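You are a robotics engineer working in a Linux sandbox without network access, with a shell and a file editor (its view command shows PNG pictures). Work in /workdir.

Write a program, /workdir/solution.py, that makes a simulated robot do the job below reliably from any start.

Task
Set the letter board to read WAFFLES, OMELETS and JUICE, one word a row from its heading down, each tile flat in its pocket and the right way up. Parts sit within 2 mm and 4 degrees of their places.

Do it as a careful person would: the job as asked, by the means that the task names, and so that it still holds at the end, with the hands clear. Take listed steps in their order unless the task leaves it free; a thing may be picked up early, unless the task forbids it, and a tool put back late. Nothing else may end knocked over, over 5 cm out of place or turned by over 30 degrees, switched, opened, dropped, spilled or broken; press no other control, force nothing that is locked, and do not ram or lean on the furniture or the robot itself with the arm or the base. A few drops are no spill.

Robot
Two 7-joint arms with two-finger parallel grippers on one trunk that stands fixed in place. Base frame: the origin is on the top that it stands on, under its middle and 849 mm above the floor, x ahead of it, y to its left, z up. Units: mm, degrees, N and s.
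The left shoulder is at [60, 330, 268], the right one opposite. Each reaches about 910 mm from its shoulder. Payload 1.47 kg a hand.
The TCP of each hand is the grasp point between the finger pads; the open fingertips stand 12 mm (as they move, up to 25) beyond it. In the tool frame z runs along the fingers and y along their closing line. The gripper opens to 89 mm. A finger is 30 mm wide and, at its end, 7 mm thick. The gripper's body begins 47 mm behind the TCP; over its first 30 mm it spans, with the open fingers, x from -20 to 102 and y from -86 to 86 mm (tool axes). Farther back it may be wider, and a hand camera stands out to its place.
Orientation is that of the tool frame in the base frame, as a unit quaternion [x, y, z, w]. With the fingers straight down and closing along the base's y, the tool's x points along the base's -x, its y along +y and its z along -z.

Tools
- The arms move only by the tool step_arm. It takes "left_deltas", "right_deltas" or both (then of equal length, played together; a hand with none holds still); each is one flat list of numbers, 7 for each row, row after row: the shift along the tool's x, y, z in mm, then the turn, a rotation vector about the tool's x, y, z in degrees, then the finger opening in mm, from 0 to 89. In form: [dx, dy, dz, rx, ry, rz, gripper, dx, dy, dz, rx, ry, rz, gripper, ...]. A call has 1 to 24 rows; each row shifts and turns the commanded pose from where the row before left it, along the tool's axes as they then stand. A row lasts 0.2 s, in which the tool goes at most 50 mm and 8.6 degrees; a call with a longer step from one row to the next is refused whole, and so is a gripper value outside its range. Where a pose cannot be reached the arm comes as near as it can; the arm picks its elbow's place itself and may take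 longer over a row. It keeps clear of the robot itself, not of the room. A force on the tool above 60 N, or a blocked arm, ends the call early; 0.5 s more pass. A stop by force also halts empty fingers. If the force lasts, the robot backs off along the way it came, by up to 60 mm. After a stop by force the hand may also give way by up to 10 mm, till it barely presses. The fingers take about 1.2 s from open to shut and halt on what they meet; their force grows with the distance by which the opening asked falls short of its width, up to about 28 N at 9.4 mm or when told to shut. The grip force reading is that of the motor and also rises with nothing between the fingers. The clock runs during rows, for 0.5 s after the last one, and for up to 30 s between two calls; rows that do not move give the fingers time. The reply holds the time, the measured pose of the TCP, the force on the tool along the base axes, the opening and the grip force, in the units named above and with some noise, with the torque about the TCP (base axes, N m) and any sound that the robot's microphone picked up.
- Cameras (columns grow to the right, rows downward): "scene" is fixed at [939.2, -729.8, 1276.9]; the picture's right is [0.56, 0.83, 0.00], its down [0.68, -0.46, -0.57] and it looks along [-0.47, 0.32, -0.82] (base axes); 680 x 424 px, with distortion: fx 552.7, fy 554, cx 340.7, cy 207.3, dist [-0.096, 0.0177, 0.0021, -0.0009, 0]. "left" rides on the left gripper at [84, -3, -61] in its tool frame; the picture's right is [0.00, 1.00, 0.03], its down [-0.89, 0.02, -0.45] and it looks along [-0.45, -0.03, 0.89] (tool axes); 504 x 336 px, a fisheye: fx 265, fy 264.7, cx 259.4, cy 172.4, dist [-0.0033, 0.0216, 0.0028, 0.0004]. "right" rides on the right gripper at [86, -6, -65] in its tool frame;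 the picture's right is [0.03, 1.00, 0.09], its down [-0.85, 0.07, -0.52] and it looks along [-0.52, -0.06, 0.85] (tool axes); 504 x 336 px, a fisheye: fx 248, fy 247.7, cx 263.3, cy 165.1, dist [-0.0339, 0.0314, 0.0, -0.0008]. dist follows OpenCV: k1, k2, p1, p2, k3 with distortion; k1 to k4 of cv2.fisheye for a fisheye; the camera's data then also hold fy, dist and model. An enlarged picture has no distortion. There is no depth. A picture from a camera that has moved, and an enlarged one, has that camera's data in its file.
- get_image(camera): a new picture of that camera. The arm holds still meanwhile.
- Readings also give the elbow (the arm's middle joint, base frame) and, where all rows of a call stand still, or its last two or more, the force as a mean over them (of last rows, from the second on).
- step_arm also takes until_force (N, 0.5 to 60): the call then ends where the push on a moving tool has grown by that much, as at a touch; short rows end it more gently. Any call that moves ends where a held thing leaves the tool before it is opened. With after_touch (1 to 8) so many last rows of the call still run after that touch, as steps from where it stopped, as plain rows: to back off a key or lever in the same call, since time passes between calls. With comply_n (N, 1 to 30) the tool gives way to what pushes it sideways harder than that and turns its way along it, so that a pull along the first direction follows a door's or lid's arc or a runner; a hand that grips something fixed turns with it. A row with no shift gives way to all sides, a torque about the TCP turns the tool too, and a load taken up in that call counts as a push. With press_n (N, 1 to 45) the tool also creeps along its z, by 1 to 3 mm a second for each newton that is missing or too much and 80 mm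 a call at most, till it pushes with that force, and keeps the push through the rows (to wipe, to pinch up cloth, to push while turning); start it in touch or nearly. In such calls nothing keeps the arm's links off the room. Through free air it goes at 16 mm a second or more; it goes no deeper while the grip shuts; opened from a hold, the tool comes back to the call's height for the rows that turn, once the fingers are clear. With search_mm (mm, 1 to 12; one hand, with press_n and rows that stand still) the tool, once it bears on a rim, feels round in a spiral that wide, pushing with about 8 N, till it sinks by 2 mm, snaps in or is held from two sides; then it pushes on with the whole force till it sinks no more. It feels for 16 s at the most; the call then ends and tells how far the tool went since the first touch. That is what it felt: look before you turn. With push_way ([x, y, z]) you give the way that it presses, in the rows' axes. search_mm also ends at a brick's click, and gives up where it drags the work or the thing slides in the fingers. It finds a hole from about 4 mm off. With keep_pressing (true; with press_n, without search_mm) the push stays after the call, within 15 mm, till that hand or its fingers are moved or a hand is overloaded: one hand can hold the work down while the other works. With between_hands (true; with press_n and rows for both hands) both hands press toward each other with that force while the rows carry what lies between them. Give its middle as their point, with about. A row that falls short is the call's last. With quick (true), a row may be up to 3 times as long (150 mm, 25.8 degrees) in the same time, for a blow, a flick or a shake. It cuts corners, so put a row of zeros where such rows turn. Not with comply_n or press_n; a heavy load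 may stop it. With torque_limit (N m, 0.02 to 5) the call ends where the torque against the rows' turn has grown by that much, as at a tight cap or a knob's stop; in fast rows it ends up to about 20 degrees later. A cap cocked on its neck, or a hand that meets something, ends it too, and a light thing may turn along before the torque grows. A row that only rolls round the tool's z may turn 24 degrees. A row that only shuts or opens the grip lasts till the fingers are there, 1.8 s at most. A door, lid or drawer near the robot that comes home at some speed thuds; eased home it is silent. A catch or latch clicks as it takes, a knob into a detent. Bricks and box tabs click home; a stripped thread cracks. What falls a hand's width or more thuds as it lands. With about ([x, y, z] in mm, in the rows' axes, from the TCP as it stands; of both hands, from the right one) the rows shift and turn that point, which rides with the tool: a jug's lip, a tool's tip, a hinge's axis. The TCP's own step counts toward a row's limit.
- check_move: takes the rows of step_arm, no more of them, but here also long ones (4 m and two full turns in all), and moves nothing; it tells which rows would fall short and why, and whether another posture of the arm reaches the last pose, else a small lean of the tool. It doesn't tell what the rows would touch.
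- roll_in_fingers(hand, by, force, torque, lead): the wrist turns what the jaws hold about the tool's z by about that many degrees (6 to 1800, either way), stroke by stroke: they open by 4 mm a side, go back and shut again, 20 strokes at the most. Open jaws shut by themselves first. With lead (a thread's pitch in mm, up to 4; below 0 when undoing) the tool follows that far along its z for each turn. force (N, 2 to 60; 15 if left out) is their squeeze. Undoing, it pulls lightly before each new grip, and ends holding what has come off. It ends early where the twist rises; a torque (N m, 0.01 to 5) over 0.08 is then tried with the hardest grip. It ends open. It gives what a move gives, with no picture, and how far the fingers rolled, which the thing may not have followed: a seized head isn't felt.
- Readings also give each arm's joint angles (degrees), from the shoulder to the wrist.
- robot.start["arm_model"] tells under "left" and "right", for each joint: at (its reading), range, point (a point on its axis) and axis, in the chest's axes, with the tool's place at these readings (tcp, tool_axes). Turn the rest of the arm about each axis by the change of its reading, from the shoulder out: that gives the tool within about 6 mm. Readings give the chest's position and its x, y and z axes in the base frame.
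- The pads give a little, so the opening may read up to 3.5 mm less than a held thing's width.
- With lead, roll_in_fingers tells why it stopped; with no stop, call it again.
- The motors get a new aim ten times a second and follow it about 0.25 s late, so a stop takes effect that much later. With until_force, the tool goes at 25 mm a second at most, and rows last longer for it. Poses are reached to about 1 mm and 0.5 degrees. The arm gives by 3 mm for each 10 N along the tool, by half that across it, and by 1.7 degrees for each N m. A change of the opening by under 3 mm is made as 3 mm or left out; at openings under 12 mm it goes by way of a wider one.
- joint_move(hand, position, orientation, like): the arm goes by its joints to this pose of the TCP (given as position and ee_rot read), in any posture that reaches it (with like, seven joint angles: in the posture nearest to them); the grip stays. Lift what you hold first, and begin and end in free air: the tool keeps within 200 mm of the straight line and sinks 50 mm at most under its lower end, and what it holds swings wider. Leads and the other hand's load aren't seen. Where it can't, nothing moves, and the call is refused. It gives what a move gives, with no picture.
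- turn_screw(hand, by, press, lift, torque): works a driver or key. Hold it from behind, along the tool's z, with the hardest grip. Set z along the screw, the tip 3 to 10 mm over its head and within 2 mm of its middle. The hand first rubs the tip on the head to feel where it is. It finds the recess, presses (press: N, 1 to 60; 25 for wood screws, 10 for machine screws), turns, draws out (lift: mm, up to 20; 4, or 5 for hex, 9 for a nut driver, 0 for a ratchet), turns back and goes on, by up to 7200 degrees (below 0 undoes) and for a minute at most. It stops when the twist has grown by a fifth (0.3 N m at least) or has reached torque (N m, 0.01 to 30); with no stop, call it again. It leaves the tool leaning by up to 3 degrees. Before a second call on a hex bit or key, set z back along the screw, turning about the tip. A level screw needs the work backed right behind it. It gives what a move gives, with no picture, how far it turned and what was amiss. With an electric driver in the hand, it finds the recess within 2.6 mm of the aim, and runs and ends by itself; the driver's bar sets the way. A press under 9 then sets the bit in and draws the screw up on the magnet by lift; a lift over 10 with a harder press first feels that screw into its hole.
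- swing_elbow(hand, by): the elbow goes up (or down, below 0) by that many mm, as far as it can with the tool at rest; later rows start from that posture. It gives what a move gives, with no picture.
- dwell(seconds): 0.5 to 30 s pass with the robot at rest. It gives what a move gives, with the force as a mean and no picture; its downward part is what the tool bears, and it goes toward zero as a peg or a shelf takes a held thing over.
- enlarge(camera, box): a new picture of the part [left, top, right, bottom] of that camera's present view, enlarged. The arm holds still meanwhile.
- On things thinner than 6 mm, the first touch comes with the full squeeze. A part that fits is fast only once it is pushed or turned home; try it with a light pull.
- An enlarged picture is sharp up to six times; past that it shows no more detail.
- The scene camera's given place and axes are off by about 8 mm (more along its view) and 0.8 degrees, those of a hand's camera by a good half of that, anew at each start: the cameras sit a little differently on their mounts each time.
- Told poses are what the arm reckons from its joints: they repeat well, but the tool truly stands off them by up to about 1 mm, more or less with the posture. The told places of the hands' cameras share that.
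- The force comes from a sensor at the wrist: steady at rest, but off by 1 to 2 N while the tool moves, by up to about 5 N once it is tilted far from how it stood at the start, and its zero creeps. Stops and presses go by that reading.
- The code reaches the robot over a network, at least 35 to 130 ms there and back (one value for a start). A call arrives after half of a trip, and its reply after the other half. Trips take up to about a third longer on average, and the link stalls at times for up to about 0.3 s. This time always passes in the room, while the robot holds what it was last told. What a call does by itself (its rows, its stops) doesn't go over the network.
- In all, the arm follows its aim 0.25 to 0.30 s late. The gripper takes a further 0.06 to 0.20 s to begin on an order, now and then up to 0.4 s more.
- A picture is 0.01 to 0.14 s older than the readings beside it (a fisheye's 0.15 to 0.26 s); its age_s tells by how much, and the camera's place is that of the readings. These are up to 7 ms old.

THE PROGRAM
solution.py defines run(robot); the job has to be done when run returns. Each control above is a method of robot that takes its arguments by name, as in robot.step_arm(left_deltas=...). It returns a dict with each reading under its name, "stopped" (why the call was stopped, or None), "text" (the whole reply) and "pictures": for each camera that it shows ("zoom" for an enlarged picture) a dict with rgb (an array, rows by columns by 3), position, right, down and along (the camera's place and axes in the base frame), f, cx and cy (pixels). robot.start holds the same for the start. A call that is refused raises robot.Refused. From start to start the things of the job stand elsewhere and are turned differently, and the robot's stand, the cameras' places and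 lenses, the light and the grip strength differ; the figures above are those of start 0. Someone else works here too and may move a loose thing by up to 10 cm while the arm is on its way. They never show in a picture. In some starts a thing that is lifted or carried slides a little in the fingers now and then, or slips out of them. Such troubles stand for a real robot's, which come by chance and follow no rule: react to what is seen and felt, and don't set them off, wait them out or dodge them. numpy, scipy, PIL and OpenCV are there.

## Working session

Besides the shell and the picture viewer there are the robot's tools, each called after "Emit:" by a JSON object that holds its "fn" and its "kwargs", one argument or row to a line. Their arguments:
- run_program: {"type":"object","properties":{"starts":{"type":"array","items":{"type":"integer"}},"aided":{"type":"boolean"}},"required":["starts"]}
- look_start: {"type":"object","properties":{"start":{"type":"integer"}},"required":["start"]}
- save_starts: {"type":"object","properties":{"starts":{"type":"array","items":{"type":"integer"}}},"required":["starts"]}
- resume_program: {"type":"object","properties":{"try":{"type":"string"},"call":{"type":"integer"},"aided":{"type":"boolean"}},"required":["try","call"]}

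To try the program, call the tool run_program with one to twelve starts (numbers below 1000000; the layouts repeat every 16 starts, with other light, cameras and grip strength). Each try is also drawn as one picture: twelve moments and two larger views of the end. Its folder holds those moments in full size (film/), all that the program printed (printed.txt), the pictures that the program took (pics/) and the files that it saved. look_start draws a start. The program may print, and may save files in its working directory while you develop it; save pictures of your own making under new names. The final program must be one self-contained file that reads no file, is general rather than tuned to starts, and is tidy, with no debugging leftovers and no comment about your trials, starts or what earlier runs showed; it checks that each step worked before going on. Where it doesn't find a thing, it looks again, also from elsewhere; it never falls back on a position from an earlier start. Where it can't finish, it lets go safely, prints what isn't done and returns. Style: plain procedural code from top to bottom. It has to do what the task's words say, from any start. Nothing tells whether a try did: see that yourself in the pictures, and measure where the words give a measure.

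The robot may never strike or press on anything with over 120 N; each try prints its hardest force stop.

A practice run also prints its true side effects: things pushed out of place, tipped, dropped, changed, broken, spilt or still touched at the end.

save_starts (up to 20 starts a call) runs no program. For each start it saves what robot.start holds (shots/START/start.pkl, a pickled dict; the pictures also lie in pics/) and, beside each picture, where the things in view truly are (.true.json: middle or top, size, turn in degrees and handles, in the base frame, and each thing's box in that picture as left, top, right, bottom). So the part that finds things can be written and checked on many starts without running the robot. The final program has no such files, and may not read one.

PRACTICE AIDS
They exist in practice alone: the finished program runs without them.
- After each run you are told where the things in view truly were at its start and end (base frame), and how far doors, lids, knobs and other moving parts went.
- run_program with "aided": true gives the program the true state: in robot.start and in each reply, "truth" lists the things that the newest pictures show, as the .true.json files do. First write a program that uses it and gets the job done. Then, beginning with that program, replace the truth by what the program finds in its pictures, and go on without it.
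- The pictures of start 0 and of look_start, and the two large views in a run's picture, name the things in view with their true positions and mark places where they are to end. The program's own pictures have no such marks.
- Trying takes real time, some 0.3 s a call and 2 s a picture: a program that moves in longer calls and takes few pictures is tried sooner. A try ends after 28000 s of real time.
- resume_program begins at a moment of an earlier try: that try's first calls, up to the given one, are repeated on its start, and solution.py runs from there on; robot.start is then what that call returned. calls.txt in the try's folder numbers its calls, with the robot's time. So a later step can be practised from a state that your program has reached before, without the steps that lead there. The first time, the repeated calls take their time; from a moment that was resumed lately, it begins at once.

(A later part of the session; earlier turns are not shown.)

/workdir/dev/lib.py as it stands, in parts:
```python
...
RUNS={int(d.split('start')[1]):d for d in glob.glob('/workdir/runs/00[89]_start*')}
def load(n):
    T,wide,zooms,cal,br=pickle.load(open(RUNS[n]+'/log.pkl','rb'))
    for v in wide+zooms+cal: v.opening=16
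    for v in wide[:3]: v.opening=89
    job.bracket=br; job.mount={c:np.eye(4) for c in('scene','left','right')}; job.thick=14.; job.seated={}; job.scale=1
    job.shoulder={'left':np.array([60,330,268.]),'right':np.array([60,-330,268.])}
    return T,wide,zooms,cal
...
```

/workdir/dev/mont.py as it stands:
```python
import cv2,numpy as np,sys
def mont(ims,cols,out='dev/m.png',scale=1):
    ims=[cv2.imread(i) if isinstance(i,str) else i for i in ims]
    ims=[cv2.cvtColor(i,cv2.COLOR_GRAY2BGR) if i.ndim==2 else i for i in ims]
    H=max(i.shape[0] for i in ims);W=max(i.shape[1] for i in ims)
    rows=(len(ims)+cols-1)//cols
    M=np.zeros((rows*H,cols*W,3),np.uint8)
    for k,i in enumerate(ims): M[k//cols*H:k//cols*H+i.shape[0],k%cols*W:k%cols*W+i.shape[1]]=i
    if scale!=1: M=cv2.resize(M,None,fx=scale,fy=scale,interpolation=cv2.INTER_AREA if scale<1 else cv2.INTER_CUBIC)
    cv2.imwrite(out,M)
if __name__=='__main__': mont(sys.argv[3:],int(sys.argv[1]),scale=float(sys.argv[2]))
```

```bash
cd /workdir; cat src/03_vision.py
```

```text
# ---------------------------------------------------------------- fitting models to edges

def brightness(view):
    return np.log(view.rgb.astype(np.float32).mean(axis=2) + 60)


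def redness(view):
    shades = np.log(view.rgb.astype(np.float32) + 30)
    return 2 + 0.5 * (shades[..., 0] - shades[..., 2])


def outline(corners, spacing, inset=0.0):
    """Points along a polygon, each with the unit normal to the right of its side."""
    edges = []
    for start, end in zip(corners, np.roll(corners, -1, axis=0)):
        size = length(end - start)
        along = (end - start) / size
        count = int(round((size - 2 * inset) / spacing))
        for step in range(count):
            point = start + along * (inset + (step + 0.5) * (size - 2 * inset) / count)
            edges.append([*point, 0, along[1], -along[0], 0])
    return np.array(edges)


def rectangle(size):
    return np.array([[-1, -1], [1, -1], [1, 1], [-1, 1]]) * np.asarray(size) / 2


def edge_pixels(view, eye, pose, scale, edges):
    """Where a model's edge points show in a picture, and their normals there."""
    points, normals = edges[:, :3] * scale, edges[:, 3:]
    probes = np.stack([points, points + 0.1 * normals, points + np.cross([0, 0, 0.1], normals)])
    pixels, outward, onward = project(view, carried(pose, probes), eye)
    across = (onward - pixels)[:, ::-1] * [1, -1]
    across *= (np.sign(np.sum(across * (outward - pixels), axis=1)) / (length(across) + 1e-12))[:, None]
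    return pixels, across


def edge_offsets(view, image, pixels, across, reach):
    """How far along each normal the image rises most steeply, and whether it clearly does."""
    steps = np.arange(-np.ceil(2 * reach) - 4, np.ceil(2 * reach) + 5) / 2
    lines = pixels[:, None] + across[:, None] * steps[:, None]
    beside = across[:, None, ::-1] * [1, -1]
    profile = np.mean([sample(image, lines + shift * beside, cv2.INTER_CUBIC) for shift in (-2, -1, 0, 1, 2)], axis=0)
    slope = 2 * ndimage.gaussian_filter1d(profile, 1.5, axis=1, order=1)
    peak = 4 + np.argmax((slope * np.exp(-0.5 * (steps / reach) ** 2))[:, 4:-4], axis=1)
    before, top, after = (slope[np.arange(len(peak)), peak + shift] for shift in (-1, 0, 1))
    clear = (top > before) & (top > after) & (top > 0.012) & in_picture(view, pixels, reach + 4)
    return steps[peak] + 0.25 * np.clip((after - before) / (2 * top - before - after + 1e-9), -1, 1), clear


def fit_edges(layers, place_edges, spread, reaches):
    """Fits the parameters of a model to edges in pictures, starting from zero, with a prior of the given spread.

    layers lists (view, image, pixels per mm); place_edges(parameters) gives (pixels, normals) for each layer.
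    Returns the parameters and, for each layer, the share of its edge points that were found on the model.
    """
    spread = np.append(spread, 0.5)     # the last parameter is the bias of blurred edges, in pixels
    values = np.zeros(len(spread))
    for reach in reaches:
        placed = place_edges(values[:-1])
        found = [edge_offsets(view, image, pixels + values[-1] * across, across, max(1.5, reach * zoom))
                 for (view, image, zoom), (pixels, across) in zip(layers, placed)]
        offsets, clear = (np.concatenate(column) for column in zip(*found))
        pixels, across = (np.concatenate(column) for column in zip(*placed))
        zooms = np.concatenate([np.full(len(edges[0]), layer[2]) for layer, edges in zip(layers, placed)])
        slopes = np.ones((len(offsets), len(spread)))
        for index, step in enumerate(0.01 * np.eye(len(spread) - 1)):
            shifted = np.concatenate([edges[0] for edges in place_edges(values[:-1] + step)])
            slopes[:, index] = np.sum((shifted - pixels) * across, axis=1) / 0.01
        slopes[~clear] = 0
        misses = offsets
        for softness in (1.0, 0.5, 0.3, 0.2, 0.2):
            noise = softness * np.maximum(1.5, reach * zooms)
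            weighted = slopes.T * clear / (noise ** 2 + misses ** 2) / 4
            change = np.linalg.solve(weighted @ slopes + np.diag(spread ** -2), weighted @ offsets - values / spread ** 2)
            misses = offsets - slopes @ change
        values = values + change
    on_model = clear & (np.abs(misses) < np.maximum(0.7, 0.3 * zooms))
    ends = np.cumsum([len(edges[0]) for edges in placed])[:-1]
    return values[:-1], [part.mean() for part in np.split(on_model, ends)]


def zoom_at(view, place):
    """Pixels per mm at a place in the picture."""
    eye = eye_of(view)
    return length(project(view, place + eye[:3, 0]) - project(view, place))


def top_view(view, low, high, height, cell):
    """The picture laid flat on a level plane, indexed by x and y; black where it shows nothing."""
    xs, ys = np.meshgrid(np.arange(low[0], high[0], cell), np.arange(low[1], high[1], cell), indexing="ij")
    return sample(view.rgb, project(view, np.stack([xs, ys, np.full_like(xs, height)], axis=-1)))


# ---------------------------------------------------------------- the board
# Its frame lies in the middle of the blue panel's face, with x along the rows and y toward the heading.

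WORK_LOW, WORK_HIGH = np.array([-160.0, -880.0]), np.array([920.0, 880.0])
POCKET_EDGES = [outline(rectangle(POCKET) + (x, y), 3.5, 2.5) for _, x, y in POCKETS]
PANEL_EDGES = outline(rectangle(PANEL), 6.0, 5.0)


def pocket_frame(index, board):
    """Where the face of a tile lies when it is seated in this pocket."""
    _, x, y = POCKETS[index]
    return board @ frame(place=(x * job.scale, y * job.scale, (1 - POCKET_DEPTH) * job.thick))


def hidden(view, points, boxes):
    """Which points are out of the picture, or behind one of the boxes, given as (frame, low, high)."""
    covered = ~in_picture(view, project(view, points), 6)
    for pose, low, high in boxes:
        start = within(pose, points)
        toward = within(pose, eye_of(view)[:3, 3]) - start + 1e-9
        first, second = (low - start) / toward, (high - start) / toward
        enter, leave = np.minimum(first, second).max(axis=1), np.maximum(first, second).min(axis=1)
        covered |= (enter < leave) & (leave > 0) & (enter < 1)
    return covered


def tile_box(pose, margin=0.0):
    half = TILE * job.scale / 2 + margin
    return pose, np.array([*-half, -job.thick]), np.array([*half, margin])


def finger_boxes(view):
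    tool, half = view.told @ np.linalg.inv(job.bracket[view.camera]), view.opening / 2
    return [(tool, np.array([-18, low, -70]), np.array([18, low + 21, finger_reach(view.opening) + 2]))
            for low in (half - 3, -half - 18)]


def board_edges(view, board, scale, boxes):
    """The pockets' rims and the panel's border as far as they show in a view, each as (image, edges)."""
    border = PANEL_EDGES.copy()
    facing = np.sum((within(board, eye_of(view)[:3, 3]) - border[:, :3] * scale) * border[:, 3:], axis=1) > 0
    border[facing, 2] = FRAME_LIP * job.thick / scale
    rims = [edges for index, edges in enumerate(POCKET_EDGES) if index not in job.seated]
    boxes = [*boxes, *finger_boxes(view), *(tile_box(pocket_frame(index, board), 2) for index in job.seated)]
    parts = []
    for edges, channel in ((np.reshape(rims, (-1, 6)), brightness), (border, redness)):
        edges = edges[~hidden(view, carried(board, edges[:, :3] * scale), boxes)]
        if len(edges) >= 8:
            parts.append((channel(view), edges))
    return parts


def best_shift(view, board, scale, parts, span):
    """The shift of the board, in its plane and toward the camera, that lays most of its edges on steps in the image."""
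    sight = within(board, eye_of(view)[:3, 3]) - np.concatenate([edges[:, :3] for _, edges in parts]).mean(axis=0) * scale
    steps = np.linspace(-span, span, 1 + 2 * int(span / 2))
    shifts = lattice(steps, steps, np.linspace(-span, span, 7)) @ [[1, 0, 0], [0, 1, 0], sight / sight[2]]
    score = np.zeros(len(shifts))
    for image, edges in parts:
        points, normals = edges[::3, :3] * scale + shifts[:, None], edges[::3, 3:]
        inner, outer = (sample(image, project(view, carried(board, points + side * normals))) for side in (-2, 2))
        score += np.clip((outer - inner) * (inner > 0) * (outer > 0), -0.06, 0.06).sum(axis=1)
    return shifts[np.argmax(score)]


def fit_board(view, board, scale, span, spread, boxes=()):
    """Finds the board in one view, up to span mm from the given frame, and tells what share of its edges fit."""
    parts = board_edges(view, board, scale, boxes)
    if span and parts:
        board = board @ frame(place=best_shift(view, board, scale, parts, span))
    for reaches in ((5, 4, 3, 2), (1.5, 0.8, 0.5)):
        parts = board_edges(view, board, scale, boxes)
        if sum(len(edges) for _, edges in parts) < 30:
            return SimpleNamespace(pose=board, share=0.0)
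        points = np.concatenate([edges[:, :3] for _, edges in parts])
        zoom = zoom_at(view, carried(board, points.mean(axis=0) * scale))

        def place_edges(values):
            return [edge_pixels(view, eye_of(view), board @ nudge(values), scale, edges) for _, edges in parts]

        values, shares = fit_edges([(view, image, zoom) for image, _ in parts], place_edges, spread, reaches)
        board = board @ nudge(values)
    return SimpleNamespace(pose=board, share=np.average(shares, weights=[len(edges) for _, edges in parts]),
                           view=view, points=points, pixels=project(view, carried(board, points * scale)))


def board_guesses(view, height):
    """Frames and scales of blue rectangles of the panel's shape, turned both ways round."""
    cell = 3.0
    flat = np.log(cv2.blur(top_view(view, WORK_LOW, WORK_HIGH, height, cell), (2, 2)).astype(np.float32) + 10)
    blueness = flat[..., 2] - (flat[..., 0] + 2 * flat[..., 1]) / 3
    found = []
    for level in (0.45, 0.35, 0.25, 0.15, 0.07):
        mask = cv2.morphologyEx((blueness > level).astype(np.uint8), cv2.MORPH_OPEN, np.ones((2, 2)))
        for contour in cv2.findContours(mask, cv2.RETR_EXTERNAL, cv2.CHAIN_APPROX_SIMPLE)[0]:
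            middle, sides, angle = cv2.minAreaRect(np.ascontiguousarray(contour[..., ::-1]))
            scales = (np.sort(sides)[::-1] + 1) * cell / PANEL
            filled = cv2.contourArea(cv2.convexHull(contour)) / max(np.prod(sides), 1)
            if 0.7 < scales.mean() < 1.4 and abs(scales[0] / scales[1] - 1) < 0.08 and filled > 0.85:
                place = (*(WORK_LOW + cell * np.array(middle)), height)
                found.append((filled, place, angle + (0 if sides[0] > sides[1] else 90), scales.mean()))
    return [(flat_frame(place, yaw + half_turn), scale)
            for _, place, yaw, scale in sorted(found)[-2:] for half_turn in (0, 180)]


def spot_board(view, height, known_scale=None):
    """The fit of the board in a view that shows its whole panel, wherever it lies, or None.

    One view can't tell size from distance: unless the scale is known, the panel is taken to lie at that height.
    """
    fits = [(fit_board(view, board, scale, 0, [20, 20, 20, 0.7, 0.7, 5]), scale)
            for board, scale in board_guesses(view, height)]
    fit, scale = max(fits, key=lambda pair: pair[0].share, default=(None, None))
    if fit is None or fit.share < 0.5:
        return None
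    eye, place = eye_of(view)[:3, 3], fit.pose[:3, 3]
    fit.scale = known_scale or scale * (eye[2] - height) / (eye[2] - place[2])
    fit.pose = flat_frame(eye + (place - eye) * fit.scale / scale, yaw_of(fit.pose))
    return fit


def solve_mount(hand, fits, height, doubt):
    """Finds how the hand's camera sits on its mount, with the board's frame and scale, from fits in several views."""
    def unpack(values):
        return nudge(values[:6]), flat_frame(values[6:9], values[9]), values[10]

    def misses(values):
        mount, board, scale = unpack(values)
        seen = [project(fit.view, carried(board, fit.points[::7] * scale), fit.view.told @ mount) - fit.pixels[::7]
                for fit in fits]
        return [*np.concatenate(seen).ravel() / 4, *values[:6] / [5, 5, 10, 0.6, 0.6, 0.6], (values[8] - height) / doubt]

    start = [0, 0, 0, 0, 0, 0, *job.board[:3, 3], yaw_of(job.board), job.scale]
    job.mount[hand], job.board, job.scale = unpack(least_squares(misses, start, loss="soft_l1", x_scale="jac").x)


# ---------------------------------------------------------------- the tiles
# A tile's frame lies in the middle of its lettered face, with y toward the top of the letter.

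INK = {letter: [np.array([pair.split(",") for pair in loop.split()], float) / 10 for loop in text.split("|")]
       for letter, text in GLYPHS.items()}
INK_EDGES = {letter: np.concatenate([outline(loop, 0.9, 0.15) for loop in loops]) + [0, 0, LABEL, 0, 0, 0]
             for letter, loops in INK.items()}
FACE_EDGES = outline(rectangle(TILE)[::-1], 1.2, 1.5)
FACE_GRID = lattice(np.linspace(-14.5, 14.5, 59), np.linspace(-18, 18, 73), [0]).reshape(59, 73, 3)
DISC = np.array([point for point in lattice(*[np.arange(-17.6, 17.7, 0.8)] * 2, [0]) if length(point) < 17.7])


def ink_at(letter, points):
    """How dark the letter's face is at these points, slightly blurred."""
    face = np.zeros((500, 500), np.float32)
    cv2.fillPoly(face, [np.round(loop * 10 + 250).astype(np.int32) for loop in INK[letter]], 1.0)
    return sample(cv2.GaussianBlur(face, (0, 0), 3.5), points[..., :2].reshape(-1, points.shape[-2], 2) * 10 + 250)


def standard(values, mask=1.0):
    """The values on a mask with zero mean and unit length, so that their dot product is a correlation."""
    mask = np.broadcast_to(mask, np.broadcast_shapes(np.shape(mask), values.shape))
    values = (values - np.sum(values * mask, axis=-1, keepdims=True) / mask.sum(axis=-1, keepdims=True)) * mask
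    return values / (length(values)[..., None] + 1e-9)


def letter_patterns():
    """For each letter: its face, its ink's centre, and its looks about that centre at every turn."""
    patterns = {}
    for letter in INK:
        face = ink_at(letter, FACE_GRID).ravel()
        centre = face @ FACE_GRID.reshape(-1, 3) / face.sum()
        yaws = np.arange(0, 360, 6)
        points = np.array([within(flat_frame((0, 0, 0), yaw), DISC) + centre for yaw in yaws])
        masks = np.all(np.abs(points[..., :2]) < TILE / 2 - 1, axis=-1).astype(np.float32)
        patterns[letter] = SimpleNamespace(face=standard(face), centre=centre, yaws=yaws, masks=masks,
                                           looks=standard(ink_at(letter, points), masks))
    return patterns


PATTERNS = letter_patterns()


def ink_blots(view, height):
    """Places on a level plane where the picture shows a letter-sized dark blot on a light ground."""
    rows, columns = view.rgb.shape[:2]
    corners = on_level(view, [[0, 0], [columns, 0], [0, rows], [columns, rows]], height)[:, :2]
    below, span = eye_of(view)[:2, 3], 1.8 * (eye_of(view)[2, 3] - height)
    low = np.max([corners.min(axis=0), WORK_LOW, below - span], axis=0)
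    high = np.min([corners.max(axis=0), WORK_HIGH, below + span], axis=0)
    if np.any(high - low < 30):
        return []
    cell = 0.6 * job.scale
    grey = cv2.GaussianBlur(top_view(view, low, high, height, cell).mean(axis=2, dtype=np.float32), (0, 0), 0.6)
    ground = cv2.morphologyEx(grey, cv2.MORPH_CLOSE, np.ones((17, 17)))
    blots = []
    for level in (0.62, 0.82):
        _, _, stats, centres = cv2.connectedComponentsWithStats(((grey < level * ground) & (ground > 60)).astype(np.uint8))
        for (_, _, width, depth, area), centre in zip(stats, centres):
            place = np.array([*(low + cell * centre[::-1]), height])
            if 200 < area < 1100 and 26 < max(width, depth) < 62 and all(length(place - other) > 1.5 for other in blots):
                blots.append(place)
    return blots


def letter_guesses(view, image, blot):
    """The likeliest letters and frames of a tile whose ink is centred on the blot."""
    patch = -sample(image, project(view, blot + DISC * job.scale)[None])[0]
    patch -= patch.mean()
    guesses = []
    for letter, pattern in PATTERNS.items():
        spread = pattern.masks @ patch ** 2 - (pattern.masks @ patch) ** 2 / pattern.masks.sum(axis=1)
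        scores = pattern.looks @ patch / np.sqrt(np.maximum(spread, 1e-6))
        peaks = np.flatnonzero(scores == ndimage.maximum_filter1d(scores, 15, mode="wrap"))
        guesses += [(scores[peak], letter, pattern.yaws[peak]) for peak in peaks]
    guesses.sort(reverse=True)
    return [(letter, flat_frame(blot, yaw) @ frame(place=-PATTERNS[letter].centre * job.scale))
            for score, letter, yaw in guesses[:4] if score > max(0.55, guesses[0][0] - 0.15)]


def fit_tile(view, image, letter, pose, spread, reaches=(2.0, 1.2, 0.6, 0.3)):
    """Refines a tile's frame on the edges of its letter and its contour, and scores how well the letter matches."""
    eye, zoom = eye_of(view), zoom_at(view, pose[:3, 3])
    contour = FACE_EDGES[~hidden(view, carried(pose, FACE_EDGES[:, :3] * job.scale), finger_boxes(view))]
    parts = [edges for edges in (INK_EDGES[letter], contour) if len(edges)]

    def place_edges(values):
        return [edge_pixels(view, eye, pose @ nudge(values), job.scale, edges) for edges in parts]

    values, shares = fit_edges([(view, image, zoom)] * len(parts), place_edges, spread, reaches)
    pose = pose @ nudge(values)
    pixels = project(view, carried(pose, FACE_GRID * job.scale))
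    darkness = cv2.morphologyEx(cv2.GaussianBlur(sample(image, pixels), (0, 0), 0.5), cv2.MORPH_BLACKHAT, np.ones((15, 15)))
    match = standard(darkness.ravel()) @ PATTERNS[letter].face
    return SimpleNamespace(letter=letter, pose=pose, match=match, shares=shares, zoom=zoom,
                           whole=in_picture(view, pixels).all())


def read_tiles(view, height):
    """The tiles that an enlarged picture shows with their faces near the given height."""
    image, tiles = brightness(view), []
    for blot in ink_blots(view, height):
        if any(length(project(view, blot) - project(view, tile.pose[:3, 3])) < 8 * tile.zoom for tile in tiles):
            continue
        spread = [5, 5, 3, 3, 3, 10] if zoom_at(view, blot) < 2.2 else [10, 10, 15, 15, 15, 10]
        fits = [fit_tile(view, image, letter, pose, spread) for letter, pose in letter_guesses(view, image, blot)]
        fits = [fit for fit in fits if fit.whole and fit.match > 0.88 and fit.shares[0] > 0.7]
        if fits:
            tiles.append(max(fits, key=lambda fit: fit.match))
    return tiles
```

```bash
cd /workdir; cat src/04_space.py; cat dev/exp1.py; cat dev/lib.py; cat dev/t4.py
```

```text
# ---------------------------------------------------------------- what is in the way
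# A relief holds the height of whatever stands on each cell of the work area.

CELL = 2.0
CELLS = tuple(np.round((WORK_HIGH - WORK_LOW) / CELL).astype(int))


def corners_of(pose, size):
    return carried(pose, np.insert(rectangle(size), 2, 0, axis=1))


def stamp(relief, points, height, cell=CELL):
    """Writes a height over the convex hull of the points."""
    spots = np.round((points[:, :2] - WORK_LOW) / cell).astype(np.int32)
    cv2.fillConvexPoly(relief, cv2.convexHull(np.ascontiguousarray(spots[:, ::-1])), float(height))


def disc(radius):
    return cv2.getStructuringElement(cv2.MORPH_ELLIPSE, (2 * radius + 1,) * 2)


def map_obstacles(views):
    """The relief of the other things on the table: all space is carved away through which bare table is seen."""
    cell = 4.0
    places = lattice(*(np.arange(low, high, cell) for low, high in zip(WORK_LOW, WORK_HIGH)), [job.table])
    work = np.zeros(np.round((WORK_HIGH - WORK_LOW) / cell).astype(int), np.uint8)
    for pose, size in [(job.board, BOARD), *((tile.pose, TILE) for tile in job.tiles)]:
        stamp(work, corners_of(pose, size * job.scale), 1, cell)
    around = cv2.dilate(work, disc(16)) > cv2.dilate(work, disc(5))
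    verdicts = []
    for view in views:
        shades = np.log(top_view(view, WORK_LOW, WORK_HIGH, job.table, cell).astype(np.float32) + 10)
        tints = np.dstack([cv2.blur(shades[..., ::2] - shades[..., 1:2], (3, 3)), shades[..., 1]])
        shown = ~hidden(view, places, finger_boxes(view) if view.camera in SIDE else []).reshape(work.shape)
        if np.sum(shown & around) > 500:
            usual = np.median(tints[shown & around], axis=0)
            smooth = cv2.morphologyEx(shades[..., 1], cv2.MORPH_GRADIENT, disc(1)) < 0.15
            bare = shown & smooth & (length((tints - usual) / [0.15, 0.11, 0.8]) < 1)
            verdicts.append((eye_of(view)[:3, 3], bare, shown & ~bare))
    bare, other = (np.sum([verdict[kind] for verdict in verdicts], axis=0) for kind in (1, 2))
    _, patches = cv2.connectedComponents(cv2.morphologyEx((bare > other).astype(np.uint8), cv2.MORPH_OPEN, disc(2)))
    top = np.zeros_like(work)
    stamp(top, places[(np.isin(patches, patches[around]) & (patches > 0)).ravel()], 1, cell)
    top = cv2.erode(top, disc(2))
    standing = (top > cv2.dilate(work, disc(4)))
    heights = np.zeros(work.shape, np.float32)
    for height in np.arange(10, HIGH - 40, 15):
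        votes = np.zeros(work.shape, np.float32)
        for eye, bare, other in verdicts:
            ratio = (eye[2] - job.table) / max(eye[2] - job.table - height, 1)
            column, row = (1 - ratio) * (eye[1::-1] - WORK_LOW[::-1]) / cell
            votes += cv2.warpAffine((other * (top > work) - 3 * bare).astype(np.float32),
                                    np.array([[ratio, 0, column], [0, ratio, row]]), work.shape[::-1],
                                    flags=cv2.INTER_LINEAR | cv2.WARP_INVERSE_MAP)
        standing &= votes >= 0
        heights[standing] = height + 15
    return heights


import pickle,time
np.set_printoptions(suppress=True,linewidth=200,precision=2)
def force(hand): return np.array(job.reading[hand+'_ft_force'])
def corners(pose,size): return carried(pose,np.insert(rectangle(size),2,0,axis=1))
def wound(hand,pose): return stance_of(hand,pose)
def calibrate(hand,height,doubt):
    fits=[]; b=bearing(hand,job.board[:3,3])
    move(hand,np.array([*job.board[:2,3],HIGH,b,0,0]),opening=NARROW)
    for dx,z,a in [(0,260,0),(-50,200,-120),(40,110,-100),(0,90,0),(-40,110,100),(50,200,120)]:
        move(hand,np.array([*carried(job.board,[dx,0,z]),b+a,0,0]),rests=3)
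        f=fit_board(enlarged(hand,[132,10,372,250]),job.board,job.scale,18,[10,10,15,1,1,3])
        if f.share>.5: fits.append(f); solve_mount(hand,fits,height,doubt)
    z=feel(hand,carried(job.board,np.array([-132,-76,0])*job.scale),yaw_of(job.board))
    print('panel',z,job.board[2,3],len(fits))
    solve_mount(hand,fits,z,.1); print(job.mount[hand][:3,3],job.scale)
def feel(hand,p,yaw,op=NARROW):
    b=bearing(hand,p); s=np.array([*p,b+(yaw-b+90)%180-90,0,0])
    move(hand,at_height(s,job.aim[hand][2]),raised(s,45),opening=op)
    r=move(hand,raised(s,5),stride=2,until_force=4)
    z=measured(hand)[2,3]-finger_reach(job.reading[hand+'_gripper_width']); print('feel',p,bool(r),force(hand),z,job.reading[hand+'_gripper_width'])
    move(hand,raised(s,70)); return z
def run(robot):
    t0=time.time(); log=[]
    begin(robot); T=robot.start['truth']; job.thick=14; job.seated={}
    for hand in SIDE: rise(hand)
    for hand in sorted(SIDE,key=lambda h:-SIDE[h]*job.aim[h][1]): park(hand)
    b=T[0]; job.board=flat_frame((*b['centre'][:2],10),b['yaw']); job.scale=b['size'][0]/340
    print(b['size'],b['foot_top_z'],T[1]['size'],T[1]['foot_top_z'])
    hand='right' if b['centre'][1]<50 else 'left'
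    calibrate(hand,10,10)
    job.table=feel(hand,carried(job.board,np.array([0,160 if b['yaw']<0 else -160,-15])*job.scale),yaw_of(job.board))
    job.thick=(job.board[2,3]-job.table)/PANEL_HEIGHT; print('thick',job.thick)
    L=TILE[1]*job.scale; done=0
    for index,t in enumerate(T[1:]):
        r=length(np.array(t['centre'][:2])-job.shoulder[hand][:2])
        if not 200<r<600: continue
        pose=flat_frame((*t['centre'][:2],job.table+job.thick),t['yaw'])
        depth=9
        if not done:
            feel(hand,pose[:3,3],t['yaw'],8); feel(hand,carried(job.board,np.array([0,-16,0])*job.scale),yaw_of(job.board)+90,8)
        opts=[]
        for side in (0,180):
            G=flat_frame((0,0,finger_reach(L)-depth),side)@frame(FINGERS_DOWN)
            a,c=wound(hand,pose@G),wound(hand,pocket_frame(index,job.board)@G)
            opts.append((max(abs(a[3]-bearing(hand,a)),abs(c[3]-bearing(hand,c))),side,G))
        G=min(opts)[2]; s=wound(hand,pose@G)
        move(hand,at_height(job.aim[hand],90),raised(s,55),opening=L+14,rests=2)
        v=close_up(hand,corners(pose,(90,90))); tl=min(read_tiles(v,pose[2,3]),key=lambda u:length(u.pose[:3,3]-pose[:3,3]))
        print('---',index,tl.letter,tl.match,tl.pose[:3,3]-pose[:3,3],tilt_of(tl.pose))
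        s=stance_of(hand,flat_frame((*tl.pose[:2,3],pose[2,3]),yaw_of(tl.pose))@G,s[3]-bearing(hand,s))
        move(hand,raised(s,20)); r=move(hand,s,stride=4,until_force=6)
        move(hand,s,opening=L-10); print(r,'width',job.reading[hand+'_gripper_width'],L,job.reading[hand+'_grip_force'],force(hand),stance_now(hand)-s)
        c=wound(hand,pocket_frame(index,job.board)@G)
        move(hand,raised(s,45),raised(c,35),raised(c,22),rests=2)
        held=np.linalg.inv(G); board=job.board
        for k in range(2):
            v=close_up(hand,np.vstack([corners(pocket_frame(index,board),(170,170))])); log.append(v)
            tool=measured(hand)
            v2=close_up(hand,corners(tool@held,(60,60))); log.append(v2)
            tl=min(read_tiles(v2,(tool@held)[2,3]),key=lambda u:length(u.pose[:3,3]-(tool@held)[:3,3]))
            held=np.linalg.inv(tool)@tl.pose; D=G@held
            f=fit_board(v,board,job.scale,0,[3,3,2,.5,.5,1],[tile_box(tl.pose,2)]); board=f.pose
            print('held',tl.match,D[:3,3],Rotation.from_matrix(D[:3,:3]).as_rotvec(degrees=True),'board',round(f.share,2),len(f.points),pocket_frame(index,board)[:3,3]-pocket_frame(index,job.board)[:3,3],wrap(yaw_of(board)-yaw_of(job.board)),tilt_of(board))
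            c=stance_of(hand,pocket_frame(index,board)@np.linalg.inv(held),c[3]-bearing(hand,c))
            if k==0:
                for h in (16,12,9,8):
                    now=stance_now(hand); e=at_height(c,now[2])-now
                    move(hand,at_height(job.aim[hand]+e,c[2]+h),rests=0); print('  ',h,stance_now(hand)-c)
        off=[(0,0),(0,0),(1.0,0),(0,1.0),(1.5,1.5),(0,0)][done%6]
        goal=at_height(job.aim[hand],c[2]-8); goal[:2]+=job.board[:2,:2]@off
        if any(off): move(hand,at_height(goal,c[2]+7))
        r=move(hand,goal,stride=1.5,until_force=4); print('insert',off,r,stance_now(hand)-c,force(hand),job.reading[hand+'_ft_torque'])
        if (stance_now(hand)-c)[2]>2.5:
            r=command('step_arm',**{hand+'_deltas':[0,0,0,0,0,0,job.opening[hand]]*4},press_n=6,search_mm=3); print(job.reading['text'][:400]); job.aim[hand]=stance_now(hand)
            print('search',r,stance_now(hand)-c,force(hand),job.reading['time'])
        now=job.aim[hand]
        move(hand,now,opening=L+8); print('open',force(hand),stance_now(hand)-c)
        move(hand,raised(now,45),rests=2)
        job.seated[index]=1
        v=close_up(hand,corners(pocket_frame(index,board),(150,150))); log.append(v)
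        f=fit_board(v,board,job.scale,0,[3,3,2,.5,.5,1]); P=pocket_frame(index,f.pose)
        tl=min(read_tiles(v,P[2,3]),key=lambda u:length(u.pose[:3,3]-P[:3,3])); D=np.linalg.inv(P)@tl.pose
        print('seated',tl.match,D[:3,3],Rotation.from_matrix(D[:3,:3]).as_rotvec(degrees=True),'board',f.share,P[:3,3]-pocket_frame(index,board)[:3,3],time.time()-t0)
        done+=1
        if done==6: break
    pickle.dump((log,job.mount,job.bracket,job.board,job.scale,job.thick),open('log.pkl','wb'))
    park(hand)
import os
os.environ['OMP_NUM_THREADS']='1';os.environ['OPENBLAS_NUM_THREADS']='1'
import glob,pickle,sys,time
sys.path.insert(0,'/workdir/dev')
from mont import mont
for f in sorted(glob.glob('/workdir/src/*.py')): exec(compile(open(f).read(),f,'exec'))
np.set_printoptions(suppress=True,linewidth=200,precision=2)
RUNS={int(d.split('start')[1]):d for d in glob.glob('/workdir/runs/00[89]_start*')}
def load(n):
    T,wide,zooms,cal,br=pickle.load(open(RUNS[n]+'/log.pkl','rb'))
    for v in wide+zooms+cal: v.opening=16
    for v in wide[:3]: v.opening=89
    job.bracket=br; job.mount={c:np.eye(4) for c in('scene','left','right')}; job.thick=14.; job.seated={}; job.scale=1
    job.shoulder={'left':np.array([60,330,268.]),'right':np.array([60,-330,268.])}
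    return T,wide,zooms,cal
import json
def pic(path,camera,opening=40):
    d=json.load(open(path[:-4]+'.json')); d['rgb']=cv2.imread(path)[...,::-1]
    job.reading={camera+'_gripper_width':opening}
    return as_view(camera,d)
from lib import *
ims=[]
for n in map(int,sys.argv[1:]):
    T,wide,zooms,cal=load(n); job.board,job.scale,job.mount,job.tiles=pickle.load(open(f'state{n}.pkl','rb')); job.table=T[0]['foot_top_z'][0]
    t0=time.time(); H=map_obstacles(wide[1:]); print(n,time.time()-t0)
    if H.shape[0]>300: H=H[::2,::2]-job.table
    A=np.array([top_view(v,WORK_LOW,WORK_HIGH,job.table,4) for v in wide],float); A[A.sum(-1)==0]=np.nan
    ims+=[wide[3].rgb[::1,::1,::-1].copy(),np.nan_to_num(np.nanmedian(A,0))[...,::-1].astype(np.uint8),None]
    ims[-3]=cv2.resize(ims[-3],(440,270),interpolation=cv2.INTER_AREA)
    c=cv2.applyColorMap(np.clip(H*255/300,0,255).astype(np.uint8),cv2.COLORMAP_JET); ims[-1]=np.where(H[...,None]>1,c,ims[-2]//2)
mont(ims,3,'m.png',1.2)
```

```bash
cd /workdir; ls shots | head -50; ls runs | tail -30; ls shots/0 shots/0/pics; cd dev; python mont.py 4 0.7 $(for i in 0 1 2 3 4 5 6 7 8 9 10 11 12 13 14 15; do ls ../shots/$i/pics/*scene.png; done)
```

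```text
0
1
10
1000
11
12
13
14
15
16
17
18
19
2
20
26
29
3
30
32
4
5
5003
6
7
8
9
004_start3
005_start3
006_start11
006_start3
006_start8
007_start3
008_start0
008_start15
008_start4
008_start7
009_start1
009_start10
009_start12
009_start13
009_start14
009_start19
009_start2
009_start24
009_start27
009_start5
009_start6
009_start9
010_start3
011_start3
012_start19
012_start3
013_start10
013_start19
014_start19
015_start19
shots/0:
pics
start.pkl

shots/0/pics:
000_left.json
000_left.png
000_left.true.json
000_right.json
000_right.png
000_right.true.json
000_scene.json
000_scene.png
000_scene.true.json
```

View /workdir/dev/m.png

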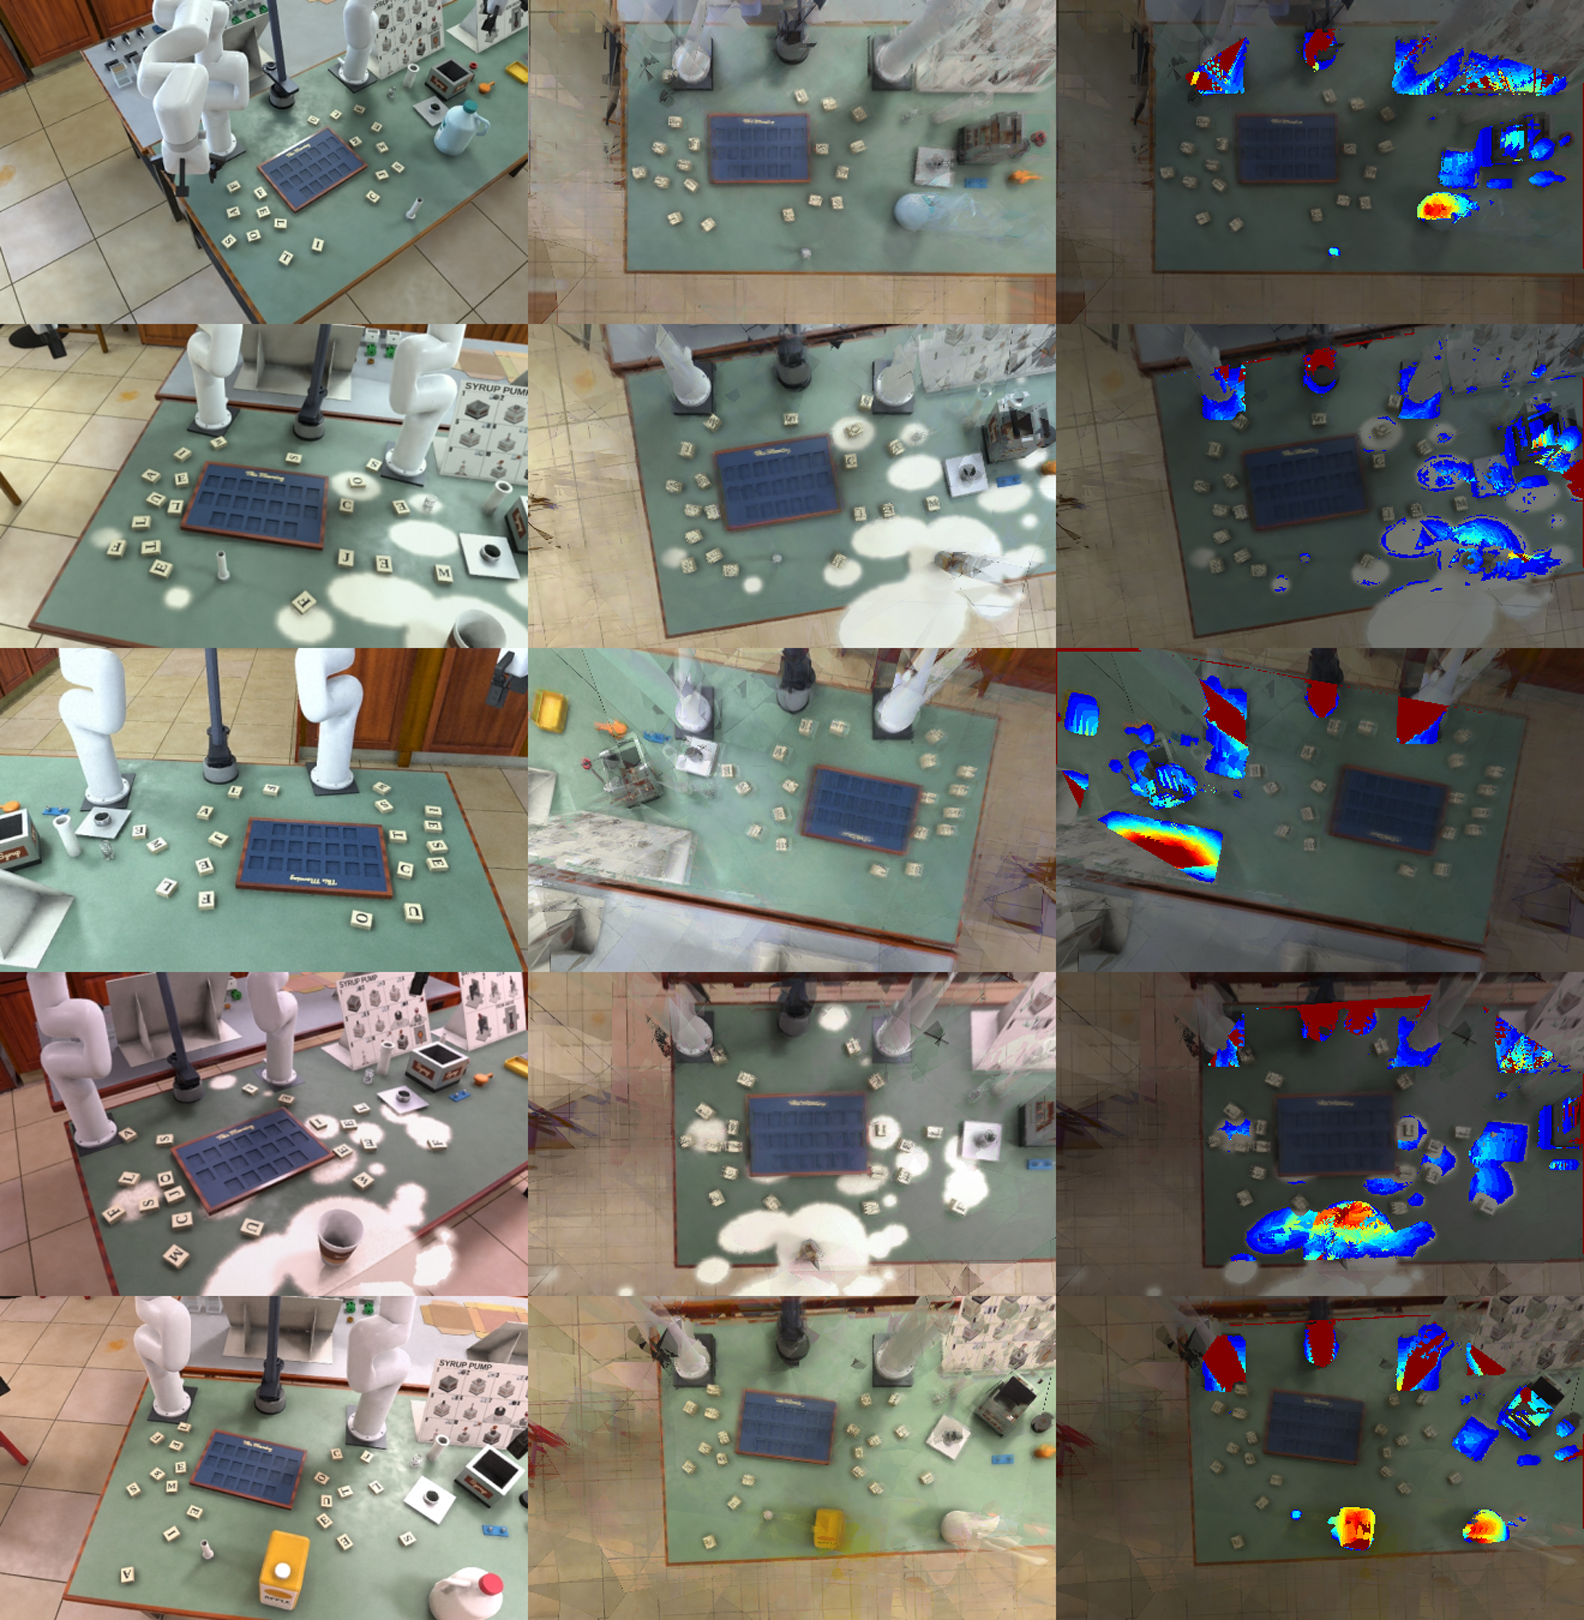

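```bash
cd /workdir/dev; cat mont.py; ls -la *.png; cat collect.py; cat base.py | head -80; cat t1.py
```

```text
import cv2,numpy as np,sys
def mont(ims,cols,out='dev/m.png',scale=1):
    ims=[cv2.imread(i) if isinstance(i,str) else i for i in ims]
    ims=[cv2.cvtColor(i,cv2.COLOR_GRAY2BGR) if i.ndim==2 else i for i in ims]
    H=max(i.shape[0] for i in ims);W=max(i.shape[1] for i in ims)
    rows=(len(ims)+cols-1)//cols
    M=np.zeros((rows*H,cols*W,3),np.uint8)
    for k,i in enumerate(ims): M[k//cols*H:k//cols*H+i.shape[0],k%cols*W:k%cols*W+i.shape[1]]=i
    if scale!=1: M=cv2.resize(M,None,fx=scale,fy=scale,interpolation=cv2.INTER_AREA if scale<1 else cv2.INTER_CUBIC)
    cv2.imwrite(out,M)
if __name__=='__main__': mont(sys.argv[3:],int(sys.argv[1]),scale=float(sys.argv[2]))
-rw-r--r-- 1 agent agent 3756741 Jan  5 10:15 m.png
-rw-r--r-- 1 agent agent 3087192 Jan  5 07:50 m0.png
-rw-r--r-- 1 agent agent 1378636 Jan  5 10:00 m1.png
-rw-r--r-- 1 agent agent 3178794 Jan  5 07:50 m2.png
-rw-r--r-- 1 agent agent 3176619 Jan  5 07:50 m3.png

import pickle,time
def run(robot):
    t0=time.time()
    begin(robot); T=robot.start['truth']
    wide=list(job.lens.values()); zooms=[]; cal=[]
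    for hand in SIDE: rise(hand)
    for hand in sorted(SIDE,key=lambda h:-SIDE[h]*job.aim[h][1]): park(hand)
    print(job.reading['left_joint angles'],job.reading['right_joint angles'])
    wide.append(snapshot('scene'))
    for hand in SIDE:
        take_turn(hand)
        for outward,radius,pitch in [(50,400,0),(25,480,40),(5,400,0),(-10,520,35),(-35,500,35),(-40,400,0)]:
            r=move(hand,polar_stance(hand,outward,radius,HIGH,pitch),opening=NARROW,rests=2)
            if r: print(hand,outward,r)
            wide.append(snapshot(hand)); zooms+=sweep(hand)
        c=np.array(T[0]['centre']); B=flat_frame(c,T[0]['yaw'])
        if length(c[:2]-job.shoulder[hand][:2])>650: continue
        b=bearing(hand,c)
        move(hand,np.array([c[0],c[1],280,b,0,0]))
        for dx,z,a in [(0,230,0),(-50,200,-120),(40,110,-100),(0,90,0),(-40,110,100),(50,200,120)]:
            p=carried(B,[dx,0,z]); r=move(hand,np.array([*p,b+a,0,0]),rests=3)
            if r: print(hand,a,r)
            cal.append(enlarged(hand,[132,10,372,250]))
    print(time.time()-t0)
    pickle.dump((T,wide,zooms,cal,job.bracket),open('log.pkl','wb'))
import numpy as np, cv2, pickle, time
from scipy.spatial.transform import Rotation as Rot
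S={}
def upd(r):
    for k,v in r.items():
        if k!='pictures': S[k]=v
    return r
def pose(h): return np.array(S[h+'_position'],float), Rot.from_quat(S[h+'_ee_rot']).as_matrix()
def down(yaw,pitch=0):
    return (Rot.from_euler('z',yaw,degrees=True)*Rot.from_quat([0,1,0,0])*Rot.from_euler('y',pitch,degrees=True)).as_matrix()
def rows(p0,R0,p1,R1,g,step=45,turn=8):
    rv=Rot.from_matrix(R0.T@R1).as_rotvec(degrees=True)
    n=int(max(1,np.ceil(np.linalg.norm(p1-p0)/step),np.ceil(np.linalg.norm(rv)/turn)))
    out=[];R=R0
    for i in range(n):
        out.append(list(R.T@(p1-p0)/n)+list(rv/n)+[g]); R=R@Rot.from_rotvec(rv/n,degrees=True).as_matrix()
    return out
def move(robot,h,p,R,g,step=45,**kw):
    p0,R0=pose(h); rs=rows(p0,R0,np.array(p,float),R,g,step)
    for k in range(0,len(rs),24):
        r=upd(robot.step_arm(**{h+'_deltas':[float(x) for row in rs[k:k+24] for x in row]},**kw))
        if r['stopped']: print('stopped',r['stopped']); break
    return r
LOG=[]
def keep(tag,r):
    LOG.append((tag,dict(S),r)); pickle.dump(LOG,open('log.pkl','wb'))
    return r
def fk(h,q):
    m=S['arm_model'][h]; R=np.eye(3); t=np.array([0,0,268.]); P=[];A=[]
    for a,p,d in zip(m['axis'],m['point'],np.radians(np.array(q)-m['at'])):
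        a=np.array(a);p=np.array(p)
        P.append(R@p+t);A.append(R@a)
        Q=cv2.Rodrigues(a/np.linalg.norm(a)*d)[0]
        t=t+R@(p-Q@p);R=R@Q
    return R@m['tcp']+t,R@np.array(m['tool_axes']).T,np.array(P),np.array(A)
def ik(h,p,R,q):
    q=np.array(q,float)
    for i in range(60):
        t,Q,P,A=fk(h,q)
        e=np.r_[(p-t)/200,Rot.from_matrix(R@Q.T).as_rotvec(),-np.radians(q[2])]
        J=np.vstack([np.cross(A,t-P).T/200,A.T,np.eye(7)[2]])
        d=np.degrees(np.linalg.solve(J.T@J+1e-3*np.eye(7),J.T@e))
        q+=d*min(1,25/np.abs(d).max())
        if np.abs(e).max()<1e-3: break
    q[6]=(q[6]+180)%360-180
    return q
def jm(robot,h,p,R):
    q=ik(h,np.array(p,float),R,[0,0,0,120,0,60,0])
    r=upd(robot.joint_move(hand=h,position=[float(x) for x in p],orientation=[float(x) for x in Rot.from_matrix(R).as_quat()],like=[float(x) for x in q]))
    print('jm',np.round(q),S[h+'_joint angles'],r['stopped']); return r
def show(tag,h='left'): print(tag,S['time'],S[h+'_position'],S[h+'_ee_rot'],S[h+'_joint angles'],S[h+'_elbow'],S[h+'_ft_force'],S[h+'_gripper_width'],S[h+'_grip_force'],S['stopped'])
def proj(pic,X):
    X=np.atleast_2d(X)-pic['position']; c=np.stack([X@pic['right'],X@pic['down'],X@pic['along']],-1)
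    if pic.get('model')=='fisheye':
        r=np.hypot(c[:,0],c[:,1])+1e-9; th=np.arctan2(r,c[:,2]); k=pic['dist']
        s=th*(1+k[0]*th**2+k[1]*th**4+k[2]*th**6+k[3]*th**8)/r
    else: s=1/c[:,2]
    return np.stack([pic['cx']+pic['f']*c[:,0]*s,pic['cy']+pic.get('fy',pic['f'])*c[:,1]*s],-1)
def cam_now(robot,h):
    p=dict(robot.start['pictures'][h]); R0=Rot.from_quat(robot.start[h+'_ee_rot']).as_matrix(); t,R=pose(h); Q=R@R0.T
    p['position']=t+Q@(p['position']-robot.start[h+'_position'])
    for k in('right','down','along'): p[k]=Q@p[k]
    return p
def zoom(robot,h,X,tag):
    u=proj(cam_now(robot,h),X); lo=np.clip(u.min(0),0,[503,335]);hi=np.clip(u.max(0),0,[504,336])
    r=robot.enlarge(camera=h,box=[int(lo[0]),int(lo[1]),int(hi[0]),int(hi[1])]); r['box']=(lo,hi); r['hand']=h
    LOG.append((tag,dict(S),r)); return r
from lib import *
for n in (sorted(RUNS) if len(sys.argv)<2 else map(int,sys.argv[1:])):
    T,wide,zooms,cal=load(n); t0=time.time()
    R=[f for f in (spot_board(v,10) for v in wide[4:]) if f]; r=max(R,key=lambda f:f.share*zoom_at(f.view,f.pose[:3,3]),default=None)
    if r is None: print(n,'NO BOARD'); continue
    job.board,job.scale=r.pose,r.scale; b=T[0]
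    job.thick=T[1]['size'][2]; zt=b['foot_top_z'][1]-2
    msg=f"{n} coarse {len(R)} {r.share:.2f} {job.board[:2,3]-b['centre'][:2]} {wrap(yaw_of(job.board)-b['yaw']):.1f} {job.scale*340-b['size'][0]:.1f} {time.time()-t0:.1f}s"
    for hand in SIDE:
        V=[v for v in cal if v.camera==hand]
        if not V: continue
        fits=[];sh=[]; t0=time.time()
        for v in V:
            f=fit_board(v,job.board,job.scale,18,[10,10,15,1,1,3]); sh.append(f.share)
            if f.share>.5: fits.append(f); solve_mount(hand,fits,10,10)
        z0=job.board[2,3]-zt
        solve_mount(hand,fits,zt,.1)
        res=[np.sqrt(np.mean((project(f.view,carried(job.board,f.points*job.scale))-f.pixels)**2)) for f in fits]
        msg+=f"\n   {hand} {job.board[:2,3]-b['centre'][:2]} z{z0:.1f} {wrap(yaw_of(job.board)-b['yaw']):.1f} {job.scale*340-b['size'][0]:.1f} sh{np.array(sh)} {job.mount[hand][:3,3]} res{np.array(res)} {time.time()-t0:.1f}s"
    t0=time.time(); tiles=[]
    for v in zooms:
        for t in read_tiles(v,job.board[2,3]-1):
            o=[u for u in tiles if length(u[0].pose[:2,3]-t.pose[:2,3])<20]
            if o: o[0].append(t)
            else: tiles.append([t])
    best=[max(u,key=lambda t:t.match) for u in tiles]
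    msg+=f"\n   {len(tiles)} {sorted(t.letter for t in best)==sorted(''.join(WORDS))} minviews {min(map(len,tiles))} minmatch {min(t.match for t in best):.3f} {time.time()-t0:.1f}s conflicts {[''.join(t.letter for t in u) for u in tiles if len(set(t.letter for t in u))>1]}"
    E=[]
    for L,t in zip(''.join(WORDS),T[1:]):
        u=min(best,key=lambda u:length(u.pose[:2,3]-t['centre'][:2])); E.append((length(u.pose[:2,3]-t['centre'][:2]),abs(wrap(yaw_of(u.pose)-t['yaw'])),tilt_of(u.pose)))
        if E[-1][1]>5: msg+=f' flip {u.letter}'
    print(msg,np.max(E,0),flush=True)
    pickle.dump((job.board,job.scale,job.mount,best),open(f'/workdir/dev/state{n}.pkl','wb'))
```

```bash
cd /workdir; cat > dev/t5.py <<'EOF'
from lib import *
ims=[]
for n in sorted(RUNS,key=lambda n:n%16):
    T,wide,zooms,cal=load(n)
    im=wide[3].rgb[...,::-1].copy(); im=cv2.resize(im,(500,312),interpolation=cv2.INTER_AREA); cv2.putText(im,str(n),(5,25),0,0.9,(0,0,255),2); ims.append(im)
mont(ims,4,'m.png',1)
EOF
cd dev; python t5.py
```

```text
(no output)
```

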